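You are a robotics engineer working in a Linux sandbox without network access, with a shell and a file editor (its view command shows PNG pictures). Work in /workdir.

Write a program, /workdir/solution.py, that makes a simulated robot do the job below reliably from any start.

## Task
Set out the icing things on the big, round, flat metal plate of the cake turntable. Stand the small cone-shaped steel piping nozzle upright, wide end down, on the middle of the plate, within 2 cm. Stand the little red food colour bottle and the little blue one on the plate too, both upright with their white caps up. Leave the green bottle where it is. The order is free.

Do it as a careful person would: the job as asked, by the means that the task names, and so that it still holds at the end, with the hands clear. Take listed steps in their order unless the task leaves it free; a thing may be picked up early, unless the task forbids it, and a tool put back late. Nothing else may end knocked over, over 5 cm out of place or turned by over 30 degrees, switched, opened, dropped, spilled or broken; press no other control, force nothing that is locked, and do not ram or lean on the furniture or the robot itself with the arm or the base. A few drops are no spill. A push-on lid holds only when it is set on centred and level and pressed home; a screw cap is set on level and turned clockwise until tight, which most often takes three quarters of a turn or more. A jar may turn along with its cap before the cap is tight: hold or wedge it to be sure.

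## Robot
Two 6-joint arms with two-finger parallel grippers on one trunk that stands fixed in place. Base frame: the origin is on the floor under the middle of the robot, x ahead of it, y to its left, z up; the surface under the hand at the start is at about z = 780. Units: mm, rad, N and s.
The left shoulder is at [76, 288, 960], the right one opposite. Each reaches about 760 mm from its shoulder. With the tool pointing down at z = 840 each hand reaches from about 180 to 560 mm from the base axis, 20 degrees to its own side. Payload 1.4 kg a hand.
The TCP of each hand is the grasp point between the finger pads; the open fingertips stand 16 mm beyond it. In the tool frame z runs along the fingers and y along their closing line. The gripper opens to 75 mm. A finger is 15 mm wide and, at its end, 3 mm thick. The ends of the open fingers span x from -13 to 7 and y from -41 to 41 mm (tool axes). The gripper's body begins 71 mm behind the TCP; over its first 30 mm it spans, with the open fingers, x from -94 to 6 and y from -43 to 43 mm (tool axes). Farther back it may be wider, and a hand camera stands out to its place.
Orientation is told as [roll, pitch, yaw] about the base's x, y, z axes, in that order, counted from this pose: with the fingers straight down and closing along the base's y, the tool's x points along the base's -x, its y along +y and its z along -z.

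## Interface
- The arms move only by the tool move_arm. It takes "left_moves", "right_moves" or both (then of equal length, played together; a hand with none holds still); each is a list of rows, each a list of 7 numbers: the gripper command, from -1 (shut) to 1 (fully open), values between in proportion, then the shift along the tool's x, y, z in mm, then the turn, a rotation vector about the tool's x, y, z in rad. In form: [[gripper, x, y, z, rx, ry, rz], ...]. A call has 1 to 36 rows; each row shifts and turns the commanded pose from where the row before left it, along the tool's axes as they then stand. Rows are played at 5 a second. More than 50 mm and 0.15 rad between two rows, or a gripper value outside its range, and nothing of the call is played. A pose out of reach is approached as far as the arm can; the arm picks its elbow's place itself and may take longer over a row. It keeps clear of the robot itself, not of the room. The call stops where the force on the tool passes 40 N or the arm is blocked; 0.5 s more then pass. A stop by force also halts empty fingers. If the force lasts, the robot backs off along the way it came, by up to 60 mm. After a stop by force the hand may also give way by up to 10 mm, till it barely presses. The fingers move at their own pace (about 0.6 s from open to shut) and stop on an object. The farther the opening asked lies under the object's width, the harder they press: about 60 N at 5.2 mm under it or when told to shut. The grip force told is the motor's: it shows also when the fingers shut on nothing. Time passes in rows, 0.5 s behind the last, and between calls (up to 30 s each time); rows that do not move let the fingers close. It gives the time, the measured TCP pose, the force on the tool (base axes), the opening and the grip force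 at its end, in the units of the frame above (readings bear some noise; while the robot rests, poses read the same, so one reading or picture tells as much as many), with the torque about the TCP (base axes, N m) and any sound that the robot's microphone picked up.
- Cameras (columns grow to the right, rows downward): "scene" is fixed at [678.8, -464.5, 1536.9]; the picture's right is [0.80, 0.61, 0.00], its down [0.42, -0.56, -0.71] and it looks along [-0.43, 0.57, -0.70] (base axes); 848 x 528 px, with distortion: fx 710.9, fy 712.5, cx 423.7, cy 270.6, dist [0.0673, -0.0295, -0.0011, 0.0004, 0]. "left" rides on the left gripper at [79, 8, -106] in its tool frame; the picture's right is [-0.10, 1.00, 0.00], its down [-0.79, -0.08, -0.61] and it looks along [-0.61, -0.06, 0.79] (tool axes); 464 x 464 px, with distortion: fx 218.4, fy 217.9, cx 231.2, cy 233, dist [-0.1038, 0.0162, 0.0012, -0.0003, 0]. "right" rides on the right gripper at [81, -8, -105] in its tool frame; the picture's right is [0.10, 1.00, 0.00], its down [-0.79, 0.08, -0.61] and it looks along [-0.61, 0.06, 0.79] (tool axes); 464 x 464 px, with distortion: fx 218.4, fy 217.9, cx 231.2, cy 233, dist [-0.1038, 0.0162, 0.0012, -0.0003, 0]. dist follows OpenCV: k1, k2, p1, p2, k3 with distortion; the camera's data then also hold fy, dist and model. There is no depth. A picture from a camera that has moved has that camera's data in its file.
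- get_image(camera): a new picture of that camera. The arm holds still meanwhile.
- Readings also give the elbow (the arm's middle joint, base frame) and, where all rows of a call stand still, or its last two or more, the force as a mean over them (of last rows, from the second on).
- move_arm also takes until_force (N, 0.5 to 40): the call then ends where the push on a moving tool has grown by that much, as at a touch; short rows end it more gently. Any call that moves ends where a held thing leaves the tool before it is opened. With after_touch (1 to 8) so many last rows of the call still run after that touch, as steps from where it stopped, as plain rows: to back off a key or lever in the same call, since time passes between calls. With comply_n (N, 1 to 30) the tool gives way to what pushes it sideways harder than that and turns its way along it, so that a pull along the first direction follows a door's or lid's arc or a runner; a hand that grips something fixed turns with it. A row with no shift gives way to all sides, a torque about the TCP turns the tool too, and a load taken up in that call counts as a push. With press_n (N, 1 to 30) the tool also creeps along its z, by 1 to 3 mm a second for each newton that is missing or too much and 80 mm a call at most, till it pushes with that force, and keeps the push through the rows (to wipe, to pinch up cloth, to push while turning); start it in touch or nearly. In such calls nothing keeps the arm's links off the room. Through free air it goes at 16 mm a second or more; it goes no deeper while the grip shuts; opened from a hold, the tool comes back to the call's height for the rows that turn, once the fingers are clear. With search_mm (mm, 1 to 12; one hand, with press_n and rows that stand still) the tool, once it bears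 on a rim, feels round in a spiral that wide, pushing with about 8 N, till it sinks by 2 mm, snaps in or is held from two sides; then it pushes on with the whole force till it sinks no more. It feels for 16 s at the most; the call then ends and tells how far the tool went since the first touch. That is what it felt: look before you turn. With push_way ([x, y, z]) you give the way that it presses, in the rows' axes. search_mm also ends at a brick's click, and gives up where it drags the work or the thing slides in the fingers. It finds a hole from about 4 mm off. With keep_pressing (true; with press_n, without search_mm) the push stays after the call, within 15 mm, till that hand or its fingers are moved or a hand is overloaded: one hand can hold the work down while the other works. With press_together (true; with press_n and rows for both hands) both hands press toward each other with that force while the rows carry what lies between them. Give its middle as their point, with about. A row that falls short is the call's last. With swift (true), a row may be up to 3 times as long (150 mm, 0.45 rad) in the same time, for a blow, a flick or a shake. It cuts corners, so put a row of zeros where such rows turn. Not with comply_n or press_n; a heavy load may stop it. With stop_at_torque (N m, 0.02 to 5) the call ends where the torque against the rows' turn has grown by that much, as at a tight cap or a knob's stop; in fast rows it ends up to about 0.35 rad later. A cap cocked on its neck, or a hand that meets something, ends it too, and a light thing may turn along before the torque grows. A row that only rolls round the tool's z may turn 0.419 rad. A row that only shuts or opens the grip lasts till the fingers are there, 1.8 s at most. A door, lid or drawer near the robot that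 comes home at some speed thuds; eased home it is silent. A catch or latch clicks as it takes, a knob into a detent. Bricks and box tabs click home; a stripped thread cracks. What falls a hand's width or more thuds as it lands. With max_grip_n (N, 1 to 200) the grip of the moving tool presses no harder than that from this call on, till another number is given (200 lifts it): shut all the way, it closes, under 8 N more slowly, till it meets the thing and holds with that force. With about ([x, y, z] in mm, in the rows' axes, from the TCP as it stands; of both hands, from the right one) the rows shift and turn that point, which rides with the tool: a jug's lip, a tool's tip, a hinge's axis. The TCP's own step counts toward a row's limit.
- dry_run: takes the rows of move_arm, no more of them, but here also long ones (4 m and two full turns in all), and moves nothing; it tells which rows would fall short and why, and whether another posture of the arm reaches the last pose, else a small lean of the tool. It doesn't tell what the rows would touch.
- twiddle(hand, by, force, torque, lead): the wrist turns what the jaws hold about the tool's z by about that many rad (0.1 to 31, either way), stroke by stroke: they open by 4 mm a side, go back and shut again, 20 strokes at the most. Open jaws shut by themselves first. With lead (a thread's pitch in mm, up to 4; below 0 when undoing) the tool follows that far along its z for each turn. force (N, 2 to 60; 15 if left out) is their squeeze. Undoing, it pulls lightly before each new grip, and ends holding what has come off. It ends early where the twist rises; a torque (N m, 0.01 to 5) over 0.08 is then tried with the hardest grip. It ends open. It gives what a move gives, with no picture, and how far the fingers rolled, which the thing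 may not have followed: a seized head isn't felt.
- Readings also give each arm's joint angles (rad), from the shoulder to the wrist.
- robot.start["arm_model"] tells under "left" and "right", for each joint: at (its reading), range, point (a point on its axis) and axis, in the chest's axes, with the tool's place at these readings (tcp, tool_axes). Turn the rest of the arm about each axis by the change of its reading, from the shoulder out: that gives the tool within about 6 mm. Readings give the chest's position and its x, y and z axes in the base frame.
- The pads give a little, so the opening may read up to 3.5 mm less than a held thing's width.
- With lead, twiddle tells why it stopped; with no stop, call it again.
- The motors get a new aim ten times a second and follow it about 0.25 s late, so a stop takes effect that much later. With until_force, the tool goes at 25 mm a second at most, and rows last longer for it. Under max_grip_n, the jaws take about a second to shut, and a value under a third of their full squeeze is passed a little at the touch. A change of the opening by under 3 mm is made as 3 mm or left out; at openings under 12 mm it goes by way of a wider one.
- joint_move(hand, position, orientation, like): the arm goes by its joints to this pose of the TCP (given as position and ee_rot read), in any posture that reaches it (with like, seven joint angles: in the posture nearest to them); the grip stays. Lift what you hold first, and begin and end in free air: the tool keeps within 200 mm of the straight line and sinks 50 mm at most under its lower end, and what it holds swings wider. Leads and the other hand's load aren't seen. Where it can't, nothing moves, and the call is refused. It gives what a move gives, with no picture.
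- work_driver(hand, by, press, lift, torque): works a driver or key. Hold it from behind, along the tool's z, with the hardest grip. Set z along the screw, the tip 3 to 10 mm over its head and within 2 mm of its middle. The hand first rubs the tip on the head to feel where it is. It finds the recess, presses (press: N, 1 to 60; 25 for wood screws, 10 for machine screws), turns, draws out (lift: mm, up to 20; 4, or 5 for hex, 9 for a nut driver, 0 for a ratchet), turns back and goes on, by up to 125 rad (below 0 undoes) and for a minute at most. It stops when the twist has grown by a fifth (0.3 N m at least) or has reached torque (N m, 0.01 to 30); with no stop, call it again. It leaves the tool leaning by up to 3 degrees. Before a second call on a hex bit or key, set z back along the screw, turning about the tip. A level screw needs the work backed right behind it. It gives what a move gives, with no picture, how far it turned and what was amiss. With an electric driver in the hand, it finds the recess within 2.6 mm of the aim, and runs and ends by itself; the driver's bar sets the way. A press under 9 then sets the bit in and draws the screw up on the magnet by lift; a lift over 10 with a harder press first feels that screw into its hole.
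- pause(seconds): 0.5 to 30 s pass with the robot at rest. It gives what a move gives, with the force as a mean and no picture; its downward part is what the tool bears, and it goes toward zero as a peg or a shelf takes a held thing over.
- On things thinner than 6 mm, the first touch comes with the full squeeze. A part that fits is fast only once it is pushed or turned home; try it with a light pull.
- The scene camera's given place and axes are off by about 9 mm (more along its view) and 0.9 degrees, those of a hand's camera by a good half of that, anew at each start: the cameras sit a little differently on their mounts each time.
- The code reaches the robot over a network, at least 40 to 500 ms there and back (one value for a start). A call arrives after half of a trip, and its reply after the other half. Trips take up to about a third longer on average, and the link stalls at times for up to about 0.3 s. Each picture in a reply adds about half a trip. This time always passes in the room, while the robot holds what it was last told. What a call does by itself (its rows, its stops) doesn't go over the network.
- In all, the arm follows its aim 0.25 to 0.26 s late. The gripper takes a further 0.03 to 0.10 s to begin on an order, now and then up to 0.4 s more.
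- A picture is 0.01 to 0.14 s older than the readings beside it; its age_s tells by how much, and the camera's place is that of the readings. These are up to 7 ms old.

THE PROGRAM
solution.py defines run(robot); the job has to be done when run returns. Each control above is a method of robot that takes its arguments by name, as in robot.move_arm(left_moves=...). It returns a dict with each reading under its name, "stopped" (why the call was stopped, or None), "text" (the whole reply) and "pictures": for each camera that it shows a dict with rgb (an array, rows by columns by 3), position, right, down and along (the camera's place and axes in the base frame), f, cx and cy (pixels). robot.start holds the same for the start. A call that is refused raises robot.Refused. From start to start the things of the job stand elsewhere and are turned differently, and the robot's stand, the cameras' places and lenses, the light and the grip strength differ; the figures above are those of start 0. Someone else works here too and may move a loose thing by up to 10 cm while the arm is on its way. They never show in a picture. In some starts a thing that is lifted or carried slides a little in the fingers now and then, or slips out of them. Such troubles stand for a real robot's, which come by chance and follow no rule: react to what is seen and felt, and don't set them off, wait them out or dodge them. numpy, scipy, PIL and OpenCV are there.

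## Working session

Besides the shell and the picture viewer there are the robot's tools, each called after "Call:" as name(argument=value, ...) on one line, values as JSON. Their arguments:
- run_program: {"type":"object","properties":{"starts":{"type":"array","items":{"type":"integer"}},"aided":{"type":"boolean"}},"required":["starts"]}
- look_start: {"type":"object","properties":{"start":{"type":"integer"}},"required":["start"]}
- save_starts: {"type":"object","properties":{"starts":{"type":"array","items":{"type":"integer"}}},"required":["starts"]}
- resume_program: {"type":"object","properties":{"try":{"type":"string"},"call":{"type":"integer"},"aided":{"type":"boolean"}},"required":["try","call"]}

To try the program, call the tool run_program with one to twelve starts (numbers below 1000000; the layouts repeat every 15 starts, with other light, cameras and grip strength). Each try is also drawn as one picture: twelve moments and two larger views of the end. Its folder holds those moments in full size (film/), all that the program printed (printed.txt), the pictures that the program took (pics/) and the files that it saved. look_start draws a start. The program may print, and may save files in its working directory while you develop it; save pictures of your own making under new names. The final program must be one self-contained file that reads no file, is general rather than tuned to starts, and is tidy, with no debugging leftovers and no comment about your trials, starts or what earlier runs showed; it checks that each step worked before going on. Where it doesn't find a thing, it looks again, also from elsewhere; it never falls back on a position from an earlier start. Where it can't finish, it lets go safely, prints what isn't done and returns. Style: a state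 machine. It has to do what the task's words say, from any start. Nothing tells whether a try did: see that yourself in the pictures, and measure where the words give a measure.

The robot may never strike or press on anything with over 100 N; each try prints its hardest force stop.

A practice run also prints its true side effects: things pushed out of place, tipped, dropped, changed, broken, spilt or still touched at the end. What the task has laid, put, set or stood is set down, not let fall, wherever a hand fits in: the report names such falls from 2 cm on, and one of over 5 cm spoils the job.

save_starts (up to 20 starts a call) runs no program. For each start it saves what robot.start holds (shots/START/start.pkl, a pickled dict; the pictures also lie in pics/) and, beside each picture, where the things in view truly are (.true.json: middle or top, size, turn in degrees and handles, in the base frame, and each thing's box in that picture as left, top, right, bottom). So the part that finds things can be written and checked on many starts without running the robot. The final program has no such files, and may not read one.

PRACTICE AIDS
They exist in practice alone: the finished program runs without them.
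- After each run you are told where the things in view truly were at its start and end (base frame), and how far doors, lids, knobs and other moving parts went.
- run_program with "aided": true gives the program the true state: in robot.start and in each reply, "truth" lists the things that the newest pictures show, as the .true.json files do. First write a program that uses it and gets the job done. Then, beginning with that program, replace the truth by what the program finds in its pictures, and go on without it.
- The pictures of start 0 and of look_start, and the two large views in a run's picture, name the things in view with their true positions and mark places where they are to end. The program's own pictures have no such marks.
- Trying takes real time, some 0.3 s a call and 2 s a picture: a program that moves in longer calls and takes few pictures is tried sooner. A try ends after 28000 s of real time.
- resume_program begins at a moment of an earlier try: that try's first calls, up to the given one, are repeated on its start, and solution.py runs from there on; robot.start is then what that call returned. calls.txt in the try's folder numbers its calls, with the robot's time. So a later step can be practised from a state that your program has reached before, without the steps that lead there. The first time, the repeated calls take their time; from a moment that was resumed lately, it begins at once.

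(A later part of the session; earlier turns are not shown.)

Call:
run_program(starts=[161,162,163,164,165,166,167,168,169,170,171,172])

```text
start 161: the program ran to its end; ended at 263 s after 163 calls; force stops 0; side effects: none; picture: runs/042_start161/film.png
truly, at the start (base frame, mm): piping nozzle middle [362.0, 39.0, 801.0], turned 23.0 degrees; cake turntable plate top top [570.0, 90.0, 874.0], turned 90.0 degrees; food colour bottle middle [416.0, -92.0, 817.0], turned -165.0 degrees; food colour bottle middle [757.0, -106.0, 817.0], turned -169.0 degrees; cake turntable plate middle [570.0, 90.0, 868.0], turned to -0.0 degrees (shut 0.0, open 360.0); cake turntable middle [570.0, 90.0, 820.0], turned -90.0 degrees; oil dish middle [470.0, -410.0, 798.0], turned 90.0 degrees
truly, at the end (base frame, mm): piping nozzle middle [573.0, 88.0, 895.0], turned 42.0 degrees; cake turntable plate top top [570.0, 90.0, 874.0], turned 95.0 degrees; food colour bottle middle [509.0, 82.0, 911.0], turned -138.0 degrees; food colour bottle middle [574.0, 25.0, 911.0], turned -139.0 degrees; oil dish middle [470.0, -410.0, 798.0], turned 90.0 degrees; dumpling wrapper press middle [595.0, 550.0, 808.0], turned -90.0 degrees; cake turntable plate middle [570.0, 90.0, 868.0], turned to 4.6 degrees (shut 0.0, open 360.0); table drawer seven middle [553.0, -317.0, 671.0], slid to 0.0 (shut 0.0, open 270.0)
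truly, parts that move: cake turntable plate turns from 0 (shut) to 360 (open) degrees: -0 at the start, -0.6 to 4.6 on the way, 4.6 at the end; table drawer seven slides from 0 (shut) to 270 (open) mm: 0 at the start, 0 to 0 on the way, 0 at the end; table drawer eight slides from 0 (shut) to 270 (open) mm: 0 at the start, 0 to 0 on the way, 0 at the end; table drawer nine slides from 0 (shut) to 270 (open) mm: 0 at the start, 0 to 0 on the way, 0 at the end; butane stove cartridge lever slides from 0 (shut) to 52 (open) mm: 0 at the start, 0 to 0 on the way, 0 at the end
CARRY: stopped in row 7 (left hand): the held thing left the tool; the commanded pose is now the measured one
the piping nozzle has slipped out of the fingers
the blue bottle has slid in the fingers

start 162: the program ran to its end; ended at 168 s after 93 calls; force stops 0; side effects: none; picture: runs/042_start162/film.png
truly, at the start (base frame, mm): piping nozzle middle [333.0, 158.0, 801.0], turned 36.0 degrees; cake turntable plate top top [483.0, 150.0, 874.0], turned 90.0 degrees; food colour bottle middle [387.0, -31.0, 817.0], turned -146.0 degrees; food colour bottle middle [464.0, -58.0, 817.0], turned -63.0 degrees; oil dish middle [420.0, -410.0, 798.0], turned 90.0 degrees; cake turntable plate middle [483.0, 150.0, 868.0], turned to -0.0 degrees (shut 0.0, open 360.0); small baking tin middle [640.0, -410.0, 787.0], turned 90.0 degrees; cake turntable middle [483.0, 150.0, 820.0], turned -90.0 degrees; food colour bottle middle [663.0, -90.0, 817.0], turned 90.0 degrees; pastry brush middle [800.0, -250.0, 785.0], turned 90.0 degrees
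truly, at the end (base frame, mm): piping nozzle middle [484.0, 158.0, 895.0], turned 32.0 degrees; cake turntable plate top top [483.0, 150.0, 874.0], turned 100.0 degrees; food colour bottle middle [418.0, 142.0, 911.0], turned -126.0 degrees; food colour bottle middle [491.0, 88.0, 911.0], turned -55.0 degrees; oil dish middle [420.0, -410.0, 798.0], turned 90.0 degrees; cake turntable plate middle [483.0, 150.0, 868.0], turned to 10.3 degrees (shut 0.0, open 360.0); dumpling wrapper press middle [545.0, 550.0, 808.0], turned -90.0 degrees; cake turntable middle [483.0, 150.0, 820.0], turned -90.0 degrees; small baking tin middle [640.0, -410.0, 787.0], turned 90.0 degrees; dumpling wrapper press lever middle [691.0, 550.0, 948.0], turned to 100.0 degrees (shut 0.0, open 100.0)
truly, parts that move: cake turntable plate turns from 0 (shut) to 360 (open) degrees: -0 at the start, -0 to 10.3 on the way, 10.3 at the end; table drawer eight slides from 0 (shut) to 270 (open) mm: 0 at the start, 0 to 0 on the way, 0 at the end; dumpling wrapper press lever turns from 0 (shut) to 100 (open) degrees: 100 at the start, 100 to 100 on the way, 100 at the end
GRASP: stopped in row 2 (left hand): the held thing left the tool; the commanded pose is now the measured one
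the piping nozzle has slid in the fingers

start 163: the program ran to its end; ended at 181 s after 83 calls; force stops 0; side effects: none; picture: runs/042_start163/film.png
truly, at the start (base frame, mm): piping nozzle middle [343.0, 215.0, 801.0], turned 75.0 degrees; cake turntable plate top top [520.0, 189.0, 874.0], turned 90.0 degrees; food colour bottle middle [373.0, 7.0, 817.0], turned -151.0 degrees; food colour bottle middle [676.0, -103.0, 817.0], turned -59.0 degrees; oil dish middle [420.0, -410.0, 798.0], turned 90.0 degrees; small baking tin middle [640.0, -410.0, 787.0], turned 90.0 degrees; cake turntable plate middle [520.0, 189.0, 868.0], turned to -0.0 degrees (shut 0.0, open 360.0); cake turntable middle [520.0, 189.0, 820.0], turned -90.0 degrees; food colour bottle middle [700.0, -51.0, 817.0], turned 90.0 degrees; pastry brush middle [800.0, -250.0, 785.0], turned 90.0 degrees
truly, at the end (base frame, mm): piping nozzle middle [520.0, 191.0, 895.0], turned 74.0 degrees; cake turntable plate top top [520.0, 189.0, 874.0], turned 96.0 degrees; food colour bottle middle [467.0, 152.0, 911.0], turned -106.0 degrees; food colour bottle middle [553.0, 133.0, 911.0], turned -35.0 degrees; oil dish middle [420.0, -410.0, 798.0], turned 90.0 degrees; cake turntable plate middle [520.0, 189.0, 868.0], turned to 6.3 degrees (shut 0.0, open 360.0); dumpling wrapper press middle [545.0, 550.0, 808.0], turned -90.0 degrees; cake turntable middle [520.0, 189.0, 820.0], turned -90.0 degrees; small baking tin middle [640.0, -410.0, 787.0], turned 90.0 degrees; dumpling wrapper press lever middle [691.0, 550.0, 948.0], turned to 100.0 degrees (shut 0.0, open 100.0)
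truly, parts that move: cake turntable plate turns from 0 (shut) to 360 (open) degrees: -0 at the start, -0 to 6.3 on the way, 6.3 at the end; dumpling wrapper press lever turns from 0 (shut) to 100 (open) degrees: 100 at the start, 100 to 100 on the way, 100 at the end; butane stove cartridge lever slides from 0 (shut) to 52 (open) mm: 0 at the start, 0 to 0 on the way, 0 at the end

start 164: the program ran to its end; ended at 149 s after 76 calls; force stops 0; side effects: none; picture: runs/042_start164/film.png
truly, at the start (base frame, mm): piping nozzle middle [303.0, 110.0, 801.0], turned 61.0 degrees; cake turntable plate top top [438.0, 100.0, 874.0], turned 90.0 degrees; food colour bottle middle [287.0, 4.0, 817.0], turned 89.0 degrees; food colour bottle middle [537.0, -91.0, 817.0], turned 146.0 degrees; oil dish middle [370.0, -460.0, 798.0], turned 90.0 degrees; cake turntable plate middle [438.0, 100.0, 868.0], turned to -0.0 degrees (shut 0.0, open 360.0); small baking tin middle [590.0, -460.0, 787.0], turned 90.0 degrees; food colour bottle middle [618.0, -140.0, 817.0], turned 90.0 degrees; cake turntable middle [438.0, 100.0, 820.0], turned -90.0 degrees; pastry brush middle [750.0, -300.0, 785.0], turned 90.0 degrees; chocolate sauce bottle middle [738.0, -50.0, 859.0], turned 90.0 degrees; lid middle [738.0, -50.0, 950.0], turned 90.0 degrees
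truly, at the end (base frame, mm): piping nozzle middle [439.0, 101.0, 895.0], turned -49.0 degrees; cake turntable plate top top [438.0, 100.0, 874.0], turned 101.0 degrees; food colour bottle middle [367.0, 98.0, 911.0], turned -147.0 degrees; food colour bottle middle [440.0, 34.0, 911.0], turned 176.0 degrees; oil dish middle [370.0, -460.0, 798.0], turned 90.0 degrees; dumpling wrapper press middle [495.0, 500.0, 808.0], turned -90.0 degrees; cake turntable plate middle [438.0, 100.0, 868.0], turned to 10.9 degrees (shut 0.0, open 360.0); dumpling wrapper press lever middle [641.0, 500.0, 948.0], turned to 100.0 degrees (shut 0.0, open 100.0); small baking tin middle [590.0, -460.0, 787.0], turned 90.0 degrees; cake turntable middle [438.0, 100.0, 820.0], turned -90.0 degrees
truly, parts that move: cake turntable plate turns from 0 (shut) to 360 (open) degrees: -0 at the start, -0 to 10.9 on the way, 10.9 at the end; dumpling wrapper press lever turns from 0 (shut) to 100 (open) degrees: 100 at the start, 100 to 100 on the way, 100 at the end

start 165: the program ran to its end; ended at 127 s after 70 calls; force stops 0; side effects: none; picture: runs/042_start165/film.png
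truly, at the start (base frame, mm): piping nozzle middle [332.0, 170.0, 801.0], turned -122.0 degrees; cake turntable plate top top [488.0, 100.0, 874.0], turned 90.0 degrees; food colour bottle middle [334.0, -56.0, 817.0], turned 160.0 degrees; food colour bottle middle [571.0, -23.0, 817.0], turned 172.0 degrees; oil dish middle [420.0, -460.0, 798.0], turned 90.0 degrees; cake turntable plate middle [488.0, 100.0, 868.0], turned to -0.0 degrees (shut 0.0, open 360.0); small baking tin middle [640.0, -460.0, 787.0], turned 90.0 degrees; food colour bottle middle [668.0, -140.0, 817.0], turned 90.0 degrees; cake turntable middle [488.0, 100.0, 820.0], turned -90.0 degrees
truly, at the end (base frame, mm): piping nozzle middle [492.0, 96.0, 895.0], turned -93.0 degrees; cake turntable plate top top [488.0, 100.0, 874.0], turned 91.0 degrees; food colour bottle middle [421.0, 102.0, 911.0], turned 177.0 degrees; food colour bottle middle [452.0, 43.0, 911.0], turned -171.0 degrees; oil dish middle [420.0, -460.0, 798.0], turned 90.0 degrees; dumpling wrapper press middle [545.0, 500.0, 808.0], turned -90.0 degrees; cake turntable plate middle [488.0, 100.0, 868.0], turned to 0.8 degrees (shut 0.0, open 360.0); cake turntable middle [488.0, 100.0, 820.0], turned -90.0 degrees; dumpling wrapper press lever middle [691.0, 500.0, 948.0], turned to 100.0 degrees (shut 0.0, open 100.0); small baking tin middle [640.0, -460.0, 787.0], turned 90.0 degrees
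truly, parts that move: cake turntable plate turns from 0 (shut) to 360 (open) degrees: -0 at the start, -0 to 2 on the way, 0.8 at the end; table drawer eight slides from 0 (shut) to 270 (open) mm: 0 at the start, 0 to 0 on the way, 0 at the end; table drawer nine slides from 0 (shut) to 270 (open) mm: 0 at the start, 0 to 0 on the way, 0 at the end; table drawer seven slides from 0 (shut) to 270 (open) mm: 0 at the start, 0 to 0 on the way, 0 at the end; dumpling wrapper press lever turns from 0 (shut) to 100 (open) degrees: 100 at the start, 100 to 100 on the way, 100 at the end

start 166: the program ran to its end; ended at 156 s after 82 calls; force stops 0; side effects: none; picture: runs/042_start166/film.png
truly, at the start (base frame, mm): piping nozzle middle [410.0, 34.0, 801.0], turned -93.0 degrees; cake turntable plate top top [520.0, -4.0, 874.0], turned 90.0 degrees; food colour bottle middle [428.0, -283.0, 817.0], turned -106.0 degrees; food colour bottle middle [640.0, -187.0, 817.0], turned -83.0 degrees; cake turntable plate middle [520.0, -4.0, 868.0], turned to -0.0 degrees (shut 0.0, open 360.0); dumpling wrapper press middle [545.0, 450.0, 808.0], turned -90.0 degrees; cake turntable middle [520.0, -4.0, 820.0], turned -90.0 degrees; dumpling wrapper press lever middle [691.0, 450.0, 948.0], turned to 100.0 degrees (shut 0.0, open 100.0); oil dish middle [420.0, -510.0, 798.0], turned 90.0 degrees
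truly, at the end (base frame, mm): piping nozzle middle [522.0, -2.0, 895.0], turned 41.0 degrees; cake turntable plate top top [520.0, -4.0, 874.0], turned 99.0 degrees; food colour bottle middle [466.0, -45.0, 911.0], turned -64.0 degrees; food colour bottle middle [559.0, -62.0, 911.0], turned -47.0 degrees; oil dish middle [420.0, -510.0, 798.0], turned 90.0 degrees; dumpling wrapper press middle [545.0, 450.0, 808.0], turned -90.0 degrees; dumpling wrapper press lever middle [691.0, 450.0, 948.0], turned to 100.0 degrees (shut 0.0, open 100.0); small baking tin middle [640.0, -510.0, 787.0], turned 90.0 degrees
truly, parts that move: cake turntable plate turns from 0 (shut) to 360 (open) degrees: -0 at the start, -0 to 8.9 on the way, 8.8 at the end; dumpling wrapper press lever turns from 0 (shut) to 100 (open) degrees: 100 at the start, 100 to 100 on the way, 100 at the end

start 167: the program ran to its end; ended at 209 s after 109 calls; force stops 0; side effects: none; picture: runs/042_start167/film.png
truly, at the start (base frame, mm): piping nozzle middle [292.0, 110.0, 801.0], turned -44.0 degrees; cake turntable plate top top [470.0, 53.0, 874.0], turned 90.0 degrees; food colour bottle middle [356.0, -90.0, 817.0], turned 143.0 degrees; food colour bottle middle [420.0, -188.0, 817.0], turned -165.0 degrees; cake turntable plate middle [470.0, 53.0, 868.0], turned to -0.0 degrees (shut 0.0, open 360.0); cake turntable middle [470.0, 53.0, 820.0], turned -90.0 degrees; dumpling wrapper press middle [495.0, 500.0, 808.0], turned -90.0 degrees; dumpling wrapper press lever middle [641.0, 500.0, 948.0], turned to 100.0 degrees (shut 0.0, open 100.0); oil dish middle [370.0, -460.0, 798.0], turned 90.0 degrees
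truly, at the end (base frame, mm): piping nozzle middle [469.0, 51.0, 895.0], turned 57.0 degrees; cake turntable plate top top [470.0, 53.0, 874.0], turned 88.0 degrees; food colour bottle middle [416.0, 29.0, 911.0], turned 130.0 degrees; food colour bottle middle [543.0, 49.0, 911.0], turned -154.0 degrees; oil dish middle [370.0, -460.0, 798.0], turned 90.0 degrees; dumpling wrapper press middle [495.0, 500.0, 808.0], turned -90.0 degrees; dumpling wrapper press lever middle [641.0, 500.0, 948.0], turned to 100.0 degrees (shut 0.0, open 100.0); small baking tin middle [590.0, -460.0, 787.0], turned 90.0 degrees; cake turntable plate middle [470.0, 53.0, 868.0], turned to -2.0 degrees (shut 0.0, open 360.0); cake turntable middle [470.0, 53.0, 820.0], turned -90.0 degrees
truly, parts that move: cake turntable plate turns from 0 (shut) to 360 (open) degrees: -0 at the start, -2.1 to 1.2 on the way, -2 at the end; dumpling wrapper press lever turns from 0 (shut) to 100 (open) degrees: 100 at the start, 100 to 100 on the way, 100 at the end
SET_DOWN: no room to stand the blue bottle where it was to go

start 168: the program ran to its end; ended at 152 s after 77 calls; force stops 0; side effects: none; picture: runs/042_start168/film.png
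truly, at the start (base frame, mm): piping nozzle middle [452.0, -61.0, 801.0], turned -49.0 degrees; cake turntable plate top top [597.0, 100.0, 874.0], turned 90.0 degrees; food colour bottle middle [343.0, -1.0, 817.0], turned 108.0 degrees; food colour bottle middle [546.0, -125.0, 817.0], turned -7.0 degrees; cake turntable plate middle [597.0, 100.0, 868.0], turned to -0.0 degrees (shut 0.0, open 360.0); cake turntable middle [597.0, 100.0, 820.0], turned -90.0 degrees; oil dish middle [420.0, -460.0, 798.0], turned 90.0 degrees
truly, at the end (base frame, mm): piping nozzle middle [601.0, 97.0, 895.0], turned -13.0 degrees; cake turntable plate top top [597.0, 100.0, 874.0], turned 97.0 degrees; food colour bottle middle [534.0, 91.0, 911.0], turned 136.0 degrees; food colour bottle middle [603.0, 35.0, 911.0], turned 11.0 degrees; oil dish middle [420.0, -460.0, 798.0], turned 90.0 degrees; dumpling wrapper press middle [545.0, 500.0, 808.0], turned -90.0 degrees; small baking tin middle [640.0, -460.0, 787.0], turned 90.0 degrees; dumpling wrapper press lever middle [691.0, 500.0, 948.0], turned to 100.0 degrees (shut 0.0, open 100.0)
truly, parts that move: cake turntable plate turns from 0 (shut) to 360 (open) degrees: -0 at the start, -0 to 6.6 on the way, 6.6 at the end; dumpling wrapper press lever turns from 0 (shut) to 100 (open) degrees: 100 at the start, 100 to 100 on the way, 100 at the end

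start 169: the program ran to its end; ended at 122 s after 74 calls; force stops 0; side effects: none; picture: runs/042_start169/film.png
truly, at the start (base frame, mm): piping nozzle middle [333.0, 144.0, 801.0], turned -73.0 degrees; cake turntable plate top top [470.0, 232.0, 874.0], turned 90.0 degrees; food colour bottle middle [342.0, 216.0, 817.0], turned 110.0 degrees; food colour bottle middle [554.0, -6.0, 817.0], turned -51.0 degrees; oil dish middle [370.0, -410.0, 798.0], turned 90.0 degrees; small baking tin middle [590.0, -410.0, 787.0], turned 90.0 degrees; cake turntable plate middle [470.0, 232.0, 868.0], turned to -0.0 degrees (shut 0.0, open 360.0); cake turntable middle [470.0, 232.0, 820.0], turned -90.0 degrees; pastry brush middle [750.0, -250.0, 785.0], turned 90.0 degrees; food colour bottle middle [650.0, -8.0, 817.0], turned 90.0 degrees; dumpling wrapper press middle [495.0, 550.0, 808.0], turned -90.0 degrees
truly, at the end (base frame, mm): piping nozzle middle [470.0, 231.0, 895.0], turned -37.0 degrees; cake turntable plate top top [470.0, 232.0, 874.0], turned 89.0 degrees; food colour bottle middle [414.0, 203.0, 911.0], turned 124.0 degrees; food colour bottle middle [536.0, 197.0, 911.0], turned -67.0 degrees; oil dish middle [370.0, -410.0, 798.0], turned 90.0 degrees; cake turntable plate middle [470.0, 232.0, 868.0], turned to -0.7 degrees (shut 0.0, open 360.0); cake turntable middle [470.0, 232.0, 820.0], turned -90.0 degrees; dumpling wrapper press middle [495.0, 550.0, 808.0], turned -90.0 degrees; small baking tin middle [590.0, -410.0, 787.0], turned 90.0 degrees; dumpling wrapper press lever middle [641.0, 550.0, 948.0], turned to 100.0 degrees (shut 0.0, open 100.0)
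truly, parts that move: cake turntable plate turns from 0 (shut) to 360 (open) degrees: -0 at the start, -1.6 to 0.5 on the way, -0.7 at the end; dumpling wrapper press lever turns from 0 (shut) to 100 (open) degrees: 100 at the start, 100 to 100 on the way, 100 at the end

start 170: the program ran to its end; ended at 163 s after 91 calls; force stops 0; side effects: none; picture: runs/042_start170/film.png
truly, at the start (base frame, mm): piping nozzle middle [367.0, -29.0, 801.0], turned 81.0 degrees; cake turntable plate top top [520.0, 154.0, 874.0], turned 90.0 degrees; food colour bottle middle [317.0, -34.0, 817.0], turned -138.0 degrees; food colour bottle middle [516.0, -110.0, 817.0], turned -92.0 degrees; oil dish middle [420.0, -460.0, 798.0], turned 90.0 degrees; table drawer seven middle [503.0, -367.0, 671.0], slid to 0.0 (shut 0.0, open 270.0); small baking tin middle [640.0, -460.0, 787.0], turned 90.0 degrees; cake turntable plate middle [520.0, 154.0, 868.0], turned to -0.0 degrees (shut 0.0, open 360.0); cake turntable middle [520.0, 154.0, 820.0], turned -90.0 degrees; pastry brush middle [800.0, -300.0, 785.0], turned 90.0 degrees; table drawer eight middle [503.0, 40.0, 671.0], slid to 0.0 (shut 0.0, open 270.0)
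truly, at the end (base frame, mm): piping nozzle middle [518.0, 157.0, 895.0], turned 55.0 degrees; cake turntable plate top top [520.0, 154.0, 874.0], turned 95.0 degrees; food colour bottle middle [454.0, 147.0, 911.0], turned -91.0 degrees; food colour bottle middle [527.0, 90.0, 911.0], turned -67.0 degrees; oil dish middle [420.0, -460.0, 798.0], turned 90.0 degrees; dumpling wrapper press middle [545.0, 500.0, 808.0], turned -90.0 degrees; cake turntable plate middle [520.0, 154.0, 868.0], turned to 5.2 degrees (shut 0.0, open 360.0); cake turntable middle [520.0, 154.0, 820.0], turned -90.0 degrees; small baking tin middle [640.0, -460.0, 787.0], turned 90.0 degrees; dumpling wrapper press lever middle [691.0, 500.0, 948.0], turned to 100.0 degrees (shut 0.0, open 100.0)
truly, parts that move: table drawer seven slides from 0 (shut) to 270 (open) mm: 0 at the start, 0 to 0 on the way, 0 at the end; cake turntable plate turns from 0 (shut) to 360 (open) degrees: -0 at the start, -0 to 5.2 on the way, 5.2 at the end; table drawer eight slides from 0 (shut) to 270 (open) mm: 0 at the start, 0 to 0 on the way, 0 at the end; dumpling wrapper press lever turns from 0 (shut) to 100 (open) degrees: 100 at the start, 100 to 100 on the way, 100 at the end

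start 171: the program ran to its end; ended at 120 s after 78 calls; force stops 0; side effects: none; picture: runs/042_start171/film.png
truly, at the start (base frame, mm): piping nozzle middle [353.0, 221.0, 801.0], turned 12.0 degrees; cake turntable plate top top [480.0, 150.0, 874.0], turned 90.0 degrees; food colour bottle middle [365.0, 39.0, 817.0], turned -63.0 degrees; food colour bottle middle [656.0, 80.0, 817.0], turned -2.0 degrees; oil dish middle [420.0, -410.0, 798.0], turned 90.0 degrees; cake turntable plate middle [480.0, 150.0, 868.0], turned to -0.0 degrees (shut 0.0, open 360.0); small baking tin middle [640.0, -410.0, 787.0], turned 90.0 degrees; cake turntable middle [480.0, 150.0, 820.0], turned -90.0 degrees; food colour bottle middle [660.0, -90.0, 817.0], turned 90.0 degrees; pastry brush middle [800.0, -250.0, 785.0], turned 90.0 degrees
truly, at the end (base frame, mm): piping nozzle middle [480.0, 148.0, 895.0], turned -27.0 degrees; cake turntable plate top top [480.0, 150.0, 874.0], turned 92.0 degrees; food colour bottle middle [423.0, 118.0, 911.0], turned -61.0 degrees; food colour bottle middle [513.0, 94.0, 911.0], turned -13.0 degrees; oil dish middle [420.0, -410.0, 798.0], turned 90.0 degrees; cake turntable plate middle [480.0, 150.0, 868.0], turned to 2.1 degrees (shut 0.0, open 360.0); dumpling wrapper press middle [545.0, 550.0, 808.0], turned -90.0 degrees; cake turntable middle [480.0, 150.0, 820.0], turned -90.0 degrees; small baking tin middle [640.0, -410.0, 787.0], turned 90.0 degrees; dumpling wrapper press lever middle [691.0, 550.0, 948.0], turned to 100.0 degrees (shut 0.0, open 100.0)
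truly, parts that move: cake turntable plate turns from 0 (shut) to 360 (open) degrees: -0 at the start, -0.3 to 2.4 on the way, 2.1 at the end; dumpling wrapper press lever turns from 0 (shut) to 100 (open) degrees: 100 at the start, 100 to 100 on the way, 100 at the end; table drawer eight slides from 0 (shut) to 270 (open) mm: 0 at the start, 0 to 0 on the way, 0 at the end; butane stove cartridge lever slides from 0 (shut) to 52 (open) mm: 0 at the start, 0 to 0 on the way, 0 at the end

start 172: the program ran to its end; ended at 160 s after 82 calls; force stops 0; side effects: none; picture: runs/042_start172/film.png
truly, at the start (base frame, mm): piping nozzle middle [375.0, 120.0, 801.0], turned 51.0 degrees; cake turntable plate top top [623.0, 100.0, 874.0], turned 90.0 degrees; food colour bottle middle [553.0, -43.0, 817.0], turned -110.0 degrees; food colour bottle middle [666.0, -76.0, 817.0], turned 76.0 degrees; oil dish middle [470.0, -460.0, 798.0], turned 90.0 degrees; cake turntable plate middle [623.0, 100.0, 868.0], turned to -0.0 degrees (shut 0.0, open 360.0); dumpling wrapper press middle [595.0, 500.0, 808.0], turned -90.0 degrees; cake turntable middle [623.0, 100.0, 820.0], turned -90.0 degrees; small baking tin middle [690.0, -460.0, 787.0], turned 90.0 degrees; dumpling wrapper press lever middle [741.0, 500.0, 948.0], turned to 100.0 degrees (shut 0.0, open 100.0); food colour bottle middle [803.0, -140.0, 817.0], turned 90.0 degrees
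truly, at the end (base frame, mm): piping nozzle middle [624.0, 99.0, 895.0], turned 52.0 degrees; cake turntable plate top top [623.0, 100.0, 874.0], turned 92.0 degrees; food colour bottle middle [571.0, 67.0, 911.0], turned -132.0 degrees; food colour bottle middle [631.0, 37.0, 911.0], turned 71.0 degrees; oil dish middle [470.0, -460.0, 798.0], turned 90.0 degrees; dumpling wrapper press middle [595.0, 500.0, 808.0], turned -90.0 degrees; table drawer seven middle [553.0, -367.0, 671.0], slid to 0.0 (shut 0.0, open 270.0)
truly, parts that move: cake turntable plate turns from 0 (shut) to 360 (open) degrees: -0 at the start, -1.2 to 2 on the way, 2 at the end; dumpling wrapper press lever turns from 0 (shut) to 100 (open) degrees: 100 at the start, 100 to 100 on the way, 100 at the end; table drawer eight slides from 0 (shut) to 270 (open) mm: 0 at the start, 0 to 0 on the way, 0 at the end; table drawer seven slides from 0 (shut) to 270 (open) mm: 0 at the start, 0 to 0 on the way, 0 at the end; table drawer nine slides from 0 (shut) to 270 (open) mm: 0 at the start, 0 to 0 on the way, 0 at the end
```

View /workdir/runs/042_start162/film.png

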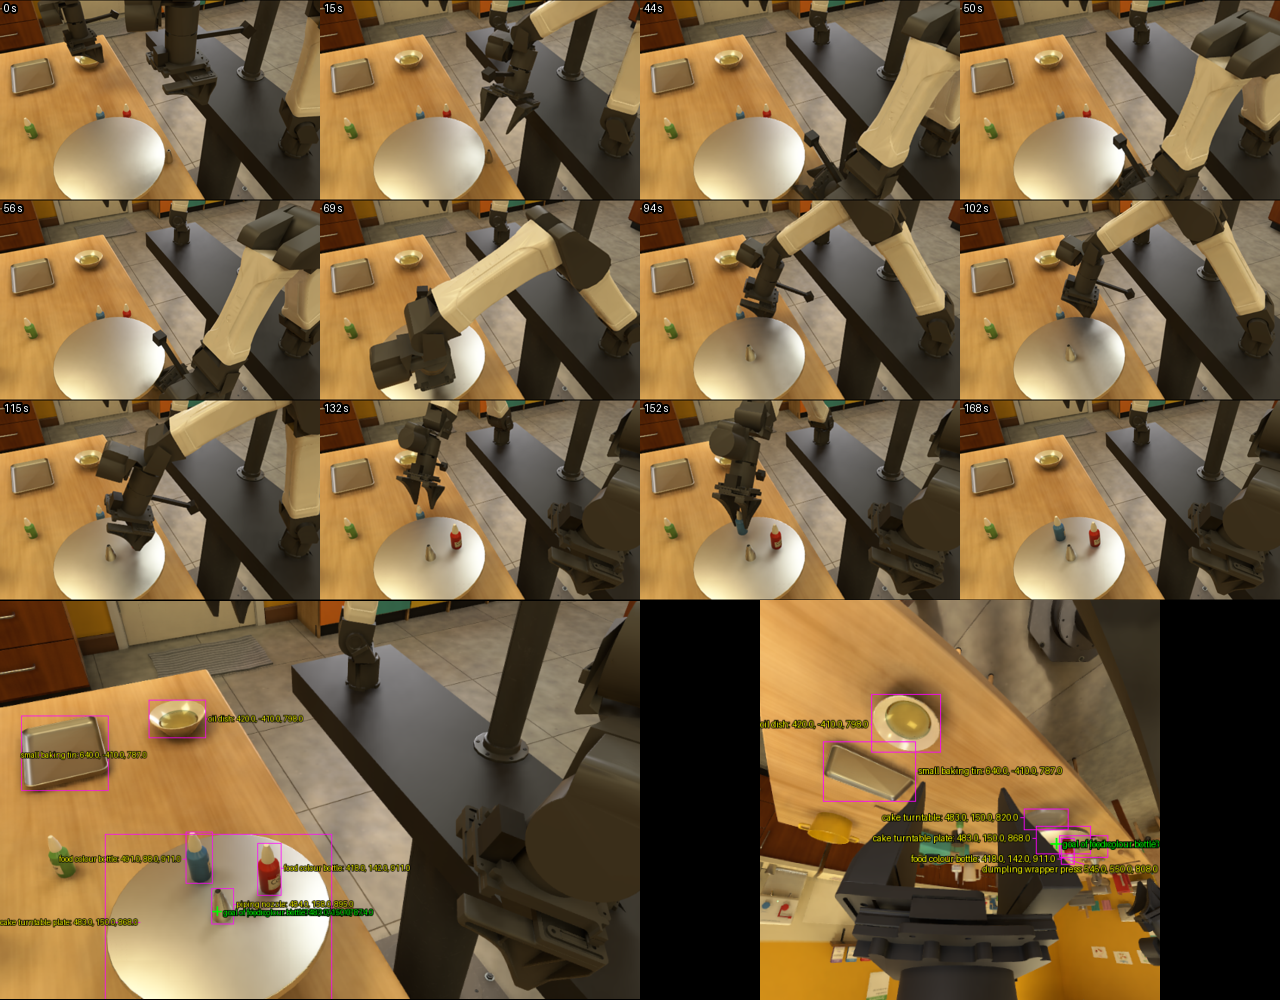

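```bash
cd /workdir; head -40 runs/042_start162/calls.txt | cut -c1-160; ls runs/042_start162/pics | head -30
```

```text
1 8.2 s move_arm
2 14.9 s move_arm
3 15.1 s get_image
4 17.5 s move_arm
5 17.6 s get_image
6 18.3 s get_image
7 25.8 s move_arm
8 25.9 s get_image
9 28.2 s move_arm
10 28.4 s get_image
11 38.0 s move_arm
12 38.1 s get_image
13 40.6 s move_arm
14 40.8 s get_image
15 44.0 s move_arm
16 44.1 s get_image
17 44.8 s get_image
18 45.4 s get_image
19 47.0 s move_arm
20 48.3 s move_arm
21 49.2 s move_arm
22 50.0 s move_arm
23 50.2 s get_image
24 53.7 s move_arm
25 55.3 s move_arm
26 56.1 s move_arm
27 56.2 s get_image
28 61.9 s move_arm
29 63.3 s move_arm
30 63.4 s get_image
31 65.1 s move_arm
32 66.0 s move_arm
33 66.8 s move_arm
34 68.7 s move_arm
35 70.7 s move_arm
36 71.5 s move_arm
37 72.8 s move_arm
38 74.6 s move_arm
39 74.7 s get_image
40 88.0 s move_arm
000_left.json
000_left.png
000_right.json
000_right.png
000_scene.json
000_scene.png
005_left.json
005_left.png
007_left.json
007_left.png
008_left.json
008_left.png
011_left.json
011_left.png
013_left.json
013_left.png
016_left.json
016_left.png
018_left.json
018_left.png
021_left.json
021_left.png
022_scene.json
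022_scene.png
023_right.json
023_right.png
029_left.json
029_left.png
034_scene.json
034_scene.png
```

```bash
cd /workdir && cat > /tmp/unused.py <<'EOF'
import ast,collections,re
src=open('/workdir/solution.py').read(); T=ast.parse(src)
loads=collections.Counter()
for n in ast.walk(T):
    if isinstance(n,ast.Name) and isinstance(n.ctx,ast.Load): loads[n.id]+=1
    if isinstance(n,ast.Attribute) and isinstance(n.ctx,ast.Load): loads[n.attr]+=1
for n in ast.walk(T):
    if isinstance(n,(ast.FunctionDef,ast.ClassDef)) and not loads[n.name] and not n.name.startswith('__'): print('def',n.name,end='; ')
    if isinstance(n,ast.Name) and isinstance(n.ctx,ast.Store) and not loads[n.id] and n.id!='_': print('var',n.id,n.lineno,end='; ')
    if isinstance(n,ast.Attribute) and isinstance(n.ctx,ast.Store) and not loads[n.attr]: print('attr',n.attr,n.lineno,end='; ')
    if isinstance(n,(ast.Import,ast.ImportFrom)):
        for a in n.names:
            if not loads[(a.asname or a.name)]: print('import',a.name,end='; ')
    if isinstance(n,ast.FunctionDef):
        L={m.id for m in ast.walk(n) if isinstance(m,ast.Name) and isinstance(m.ctx,ast.Load)}
        S={m.id for m in ast.walk(n) if isinstance(m,ast.Name) and isinstance(m.ctx,ast.Store)}|{a.arg for a in n.args.args}
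        for s in S-L-{'_','self'}: print('local',n.name,s,end='; ')
EOF
python3 /tmp/unused.py; cp solution.py solution_042.py; cp -r src src_v5
```

```text
local robot_balls radii; def survey; def choose; def approach; def descend; def align; def grasp; def carry; def set_down; def release; def check; def recover; def let_go; def finish; 
```

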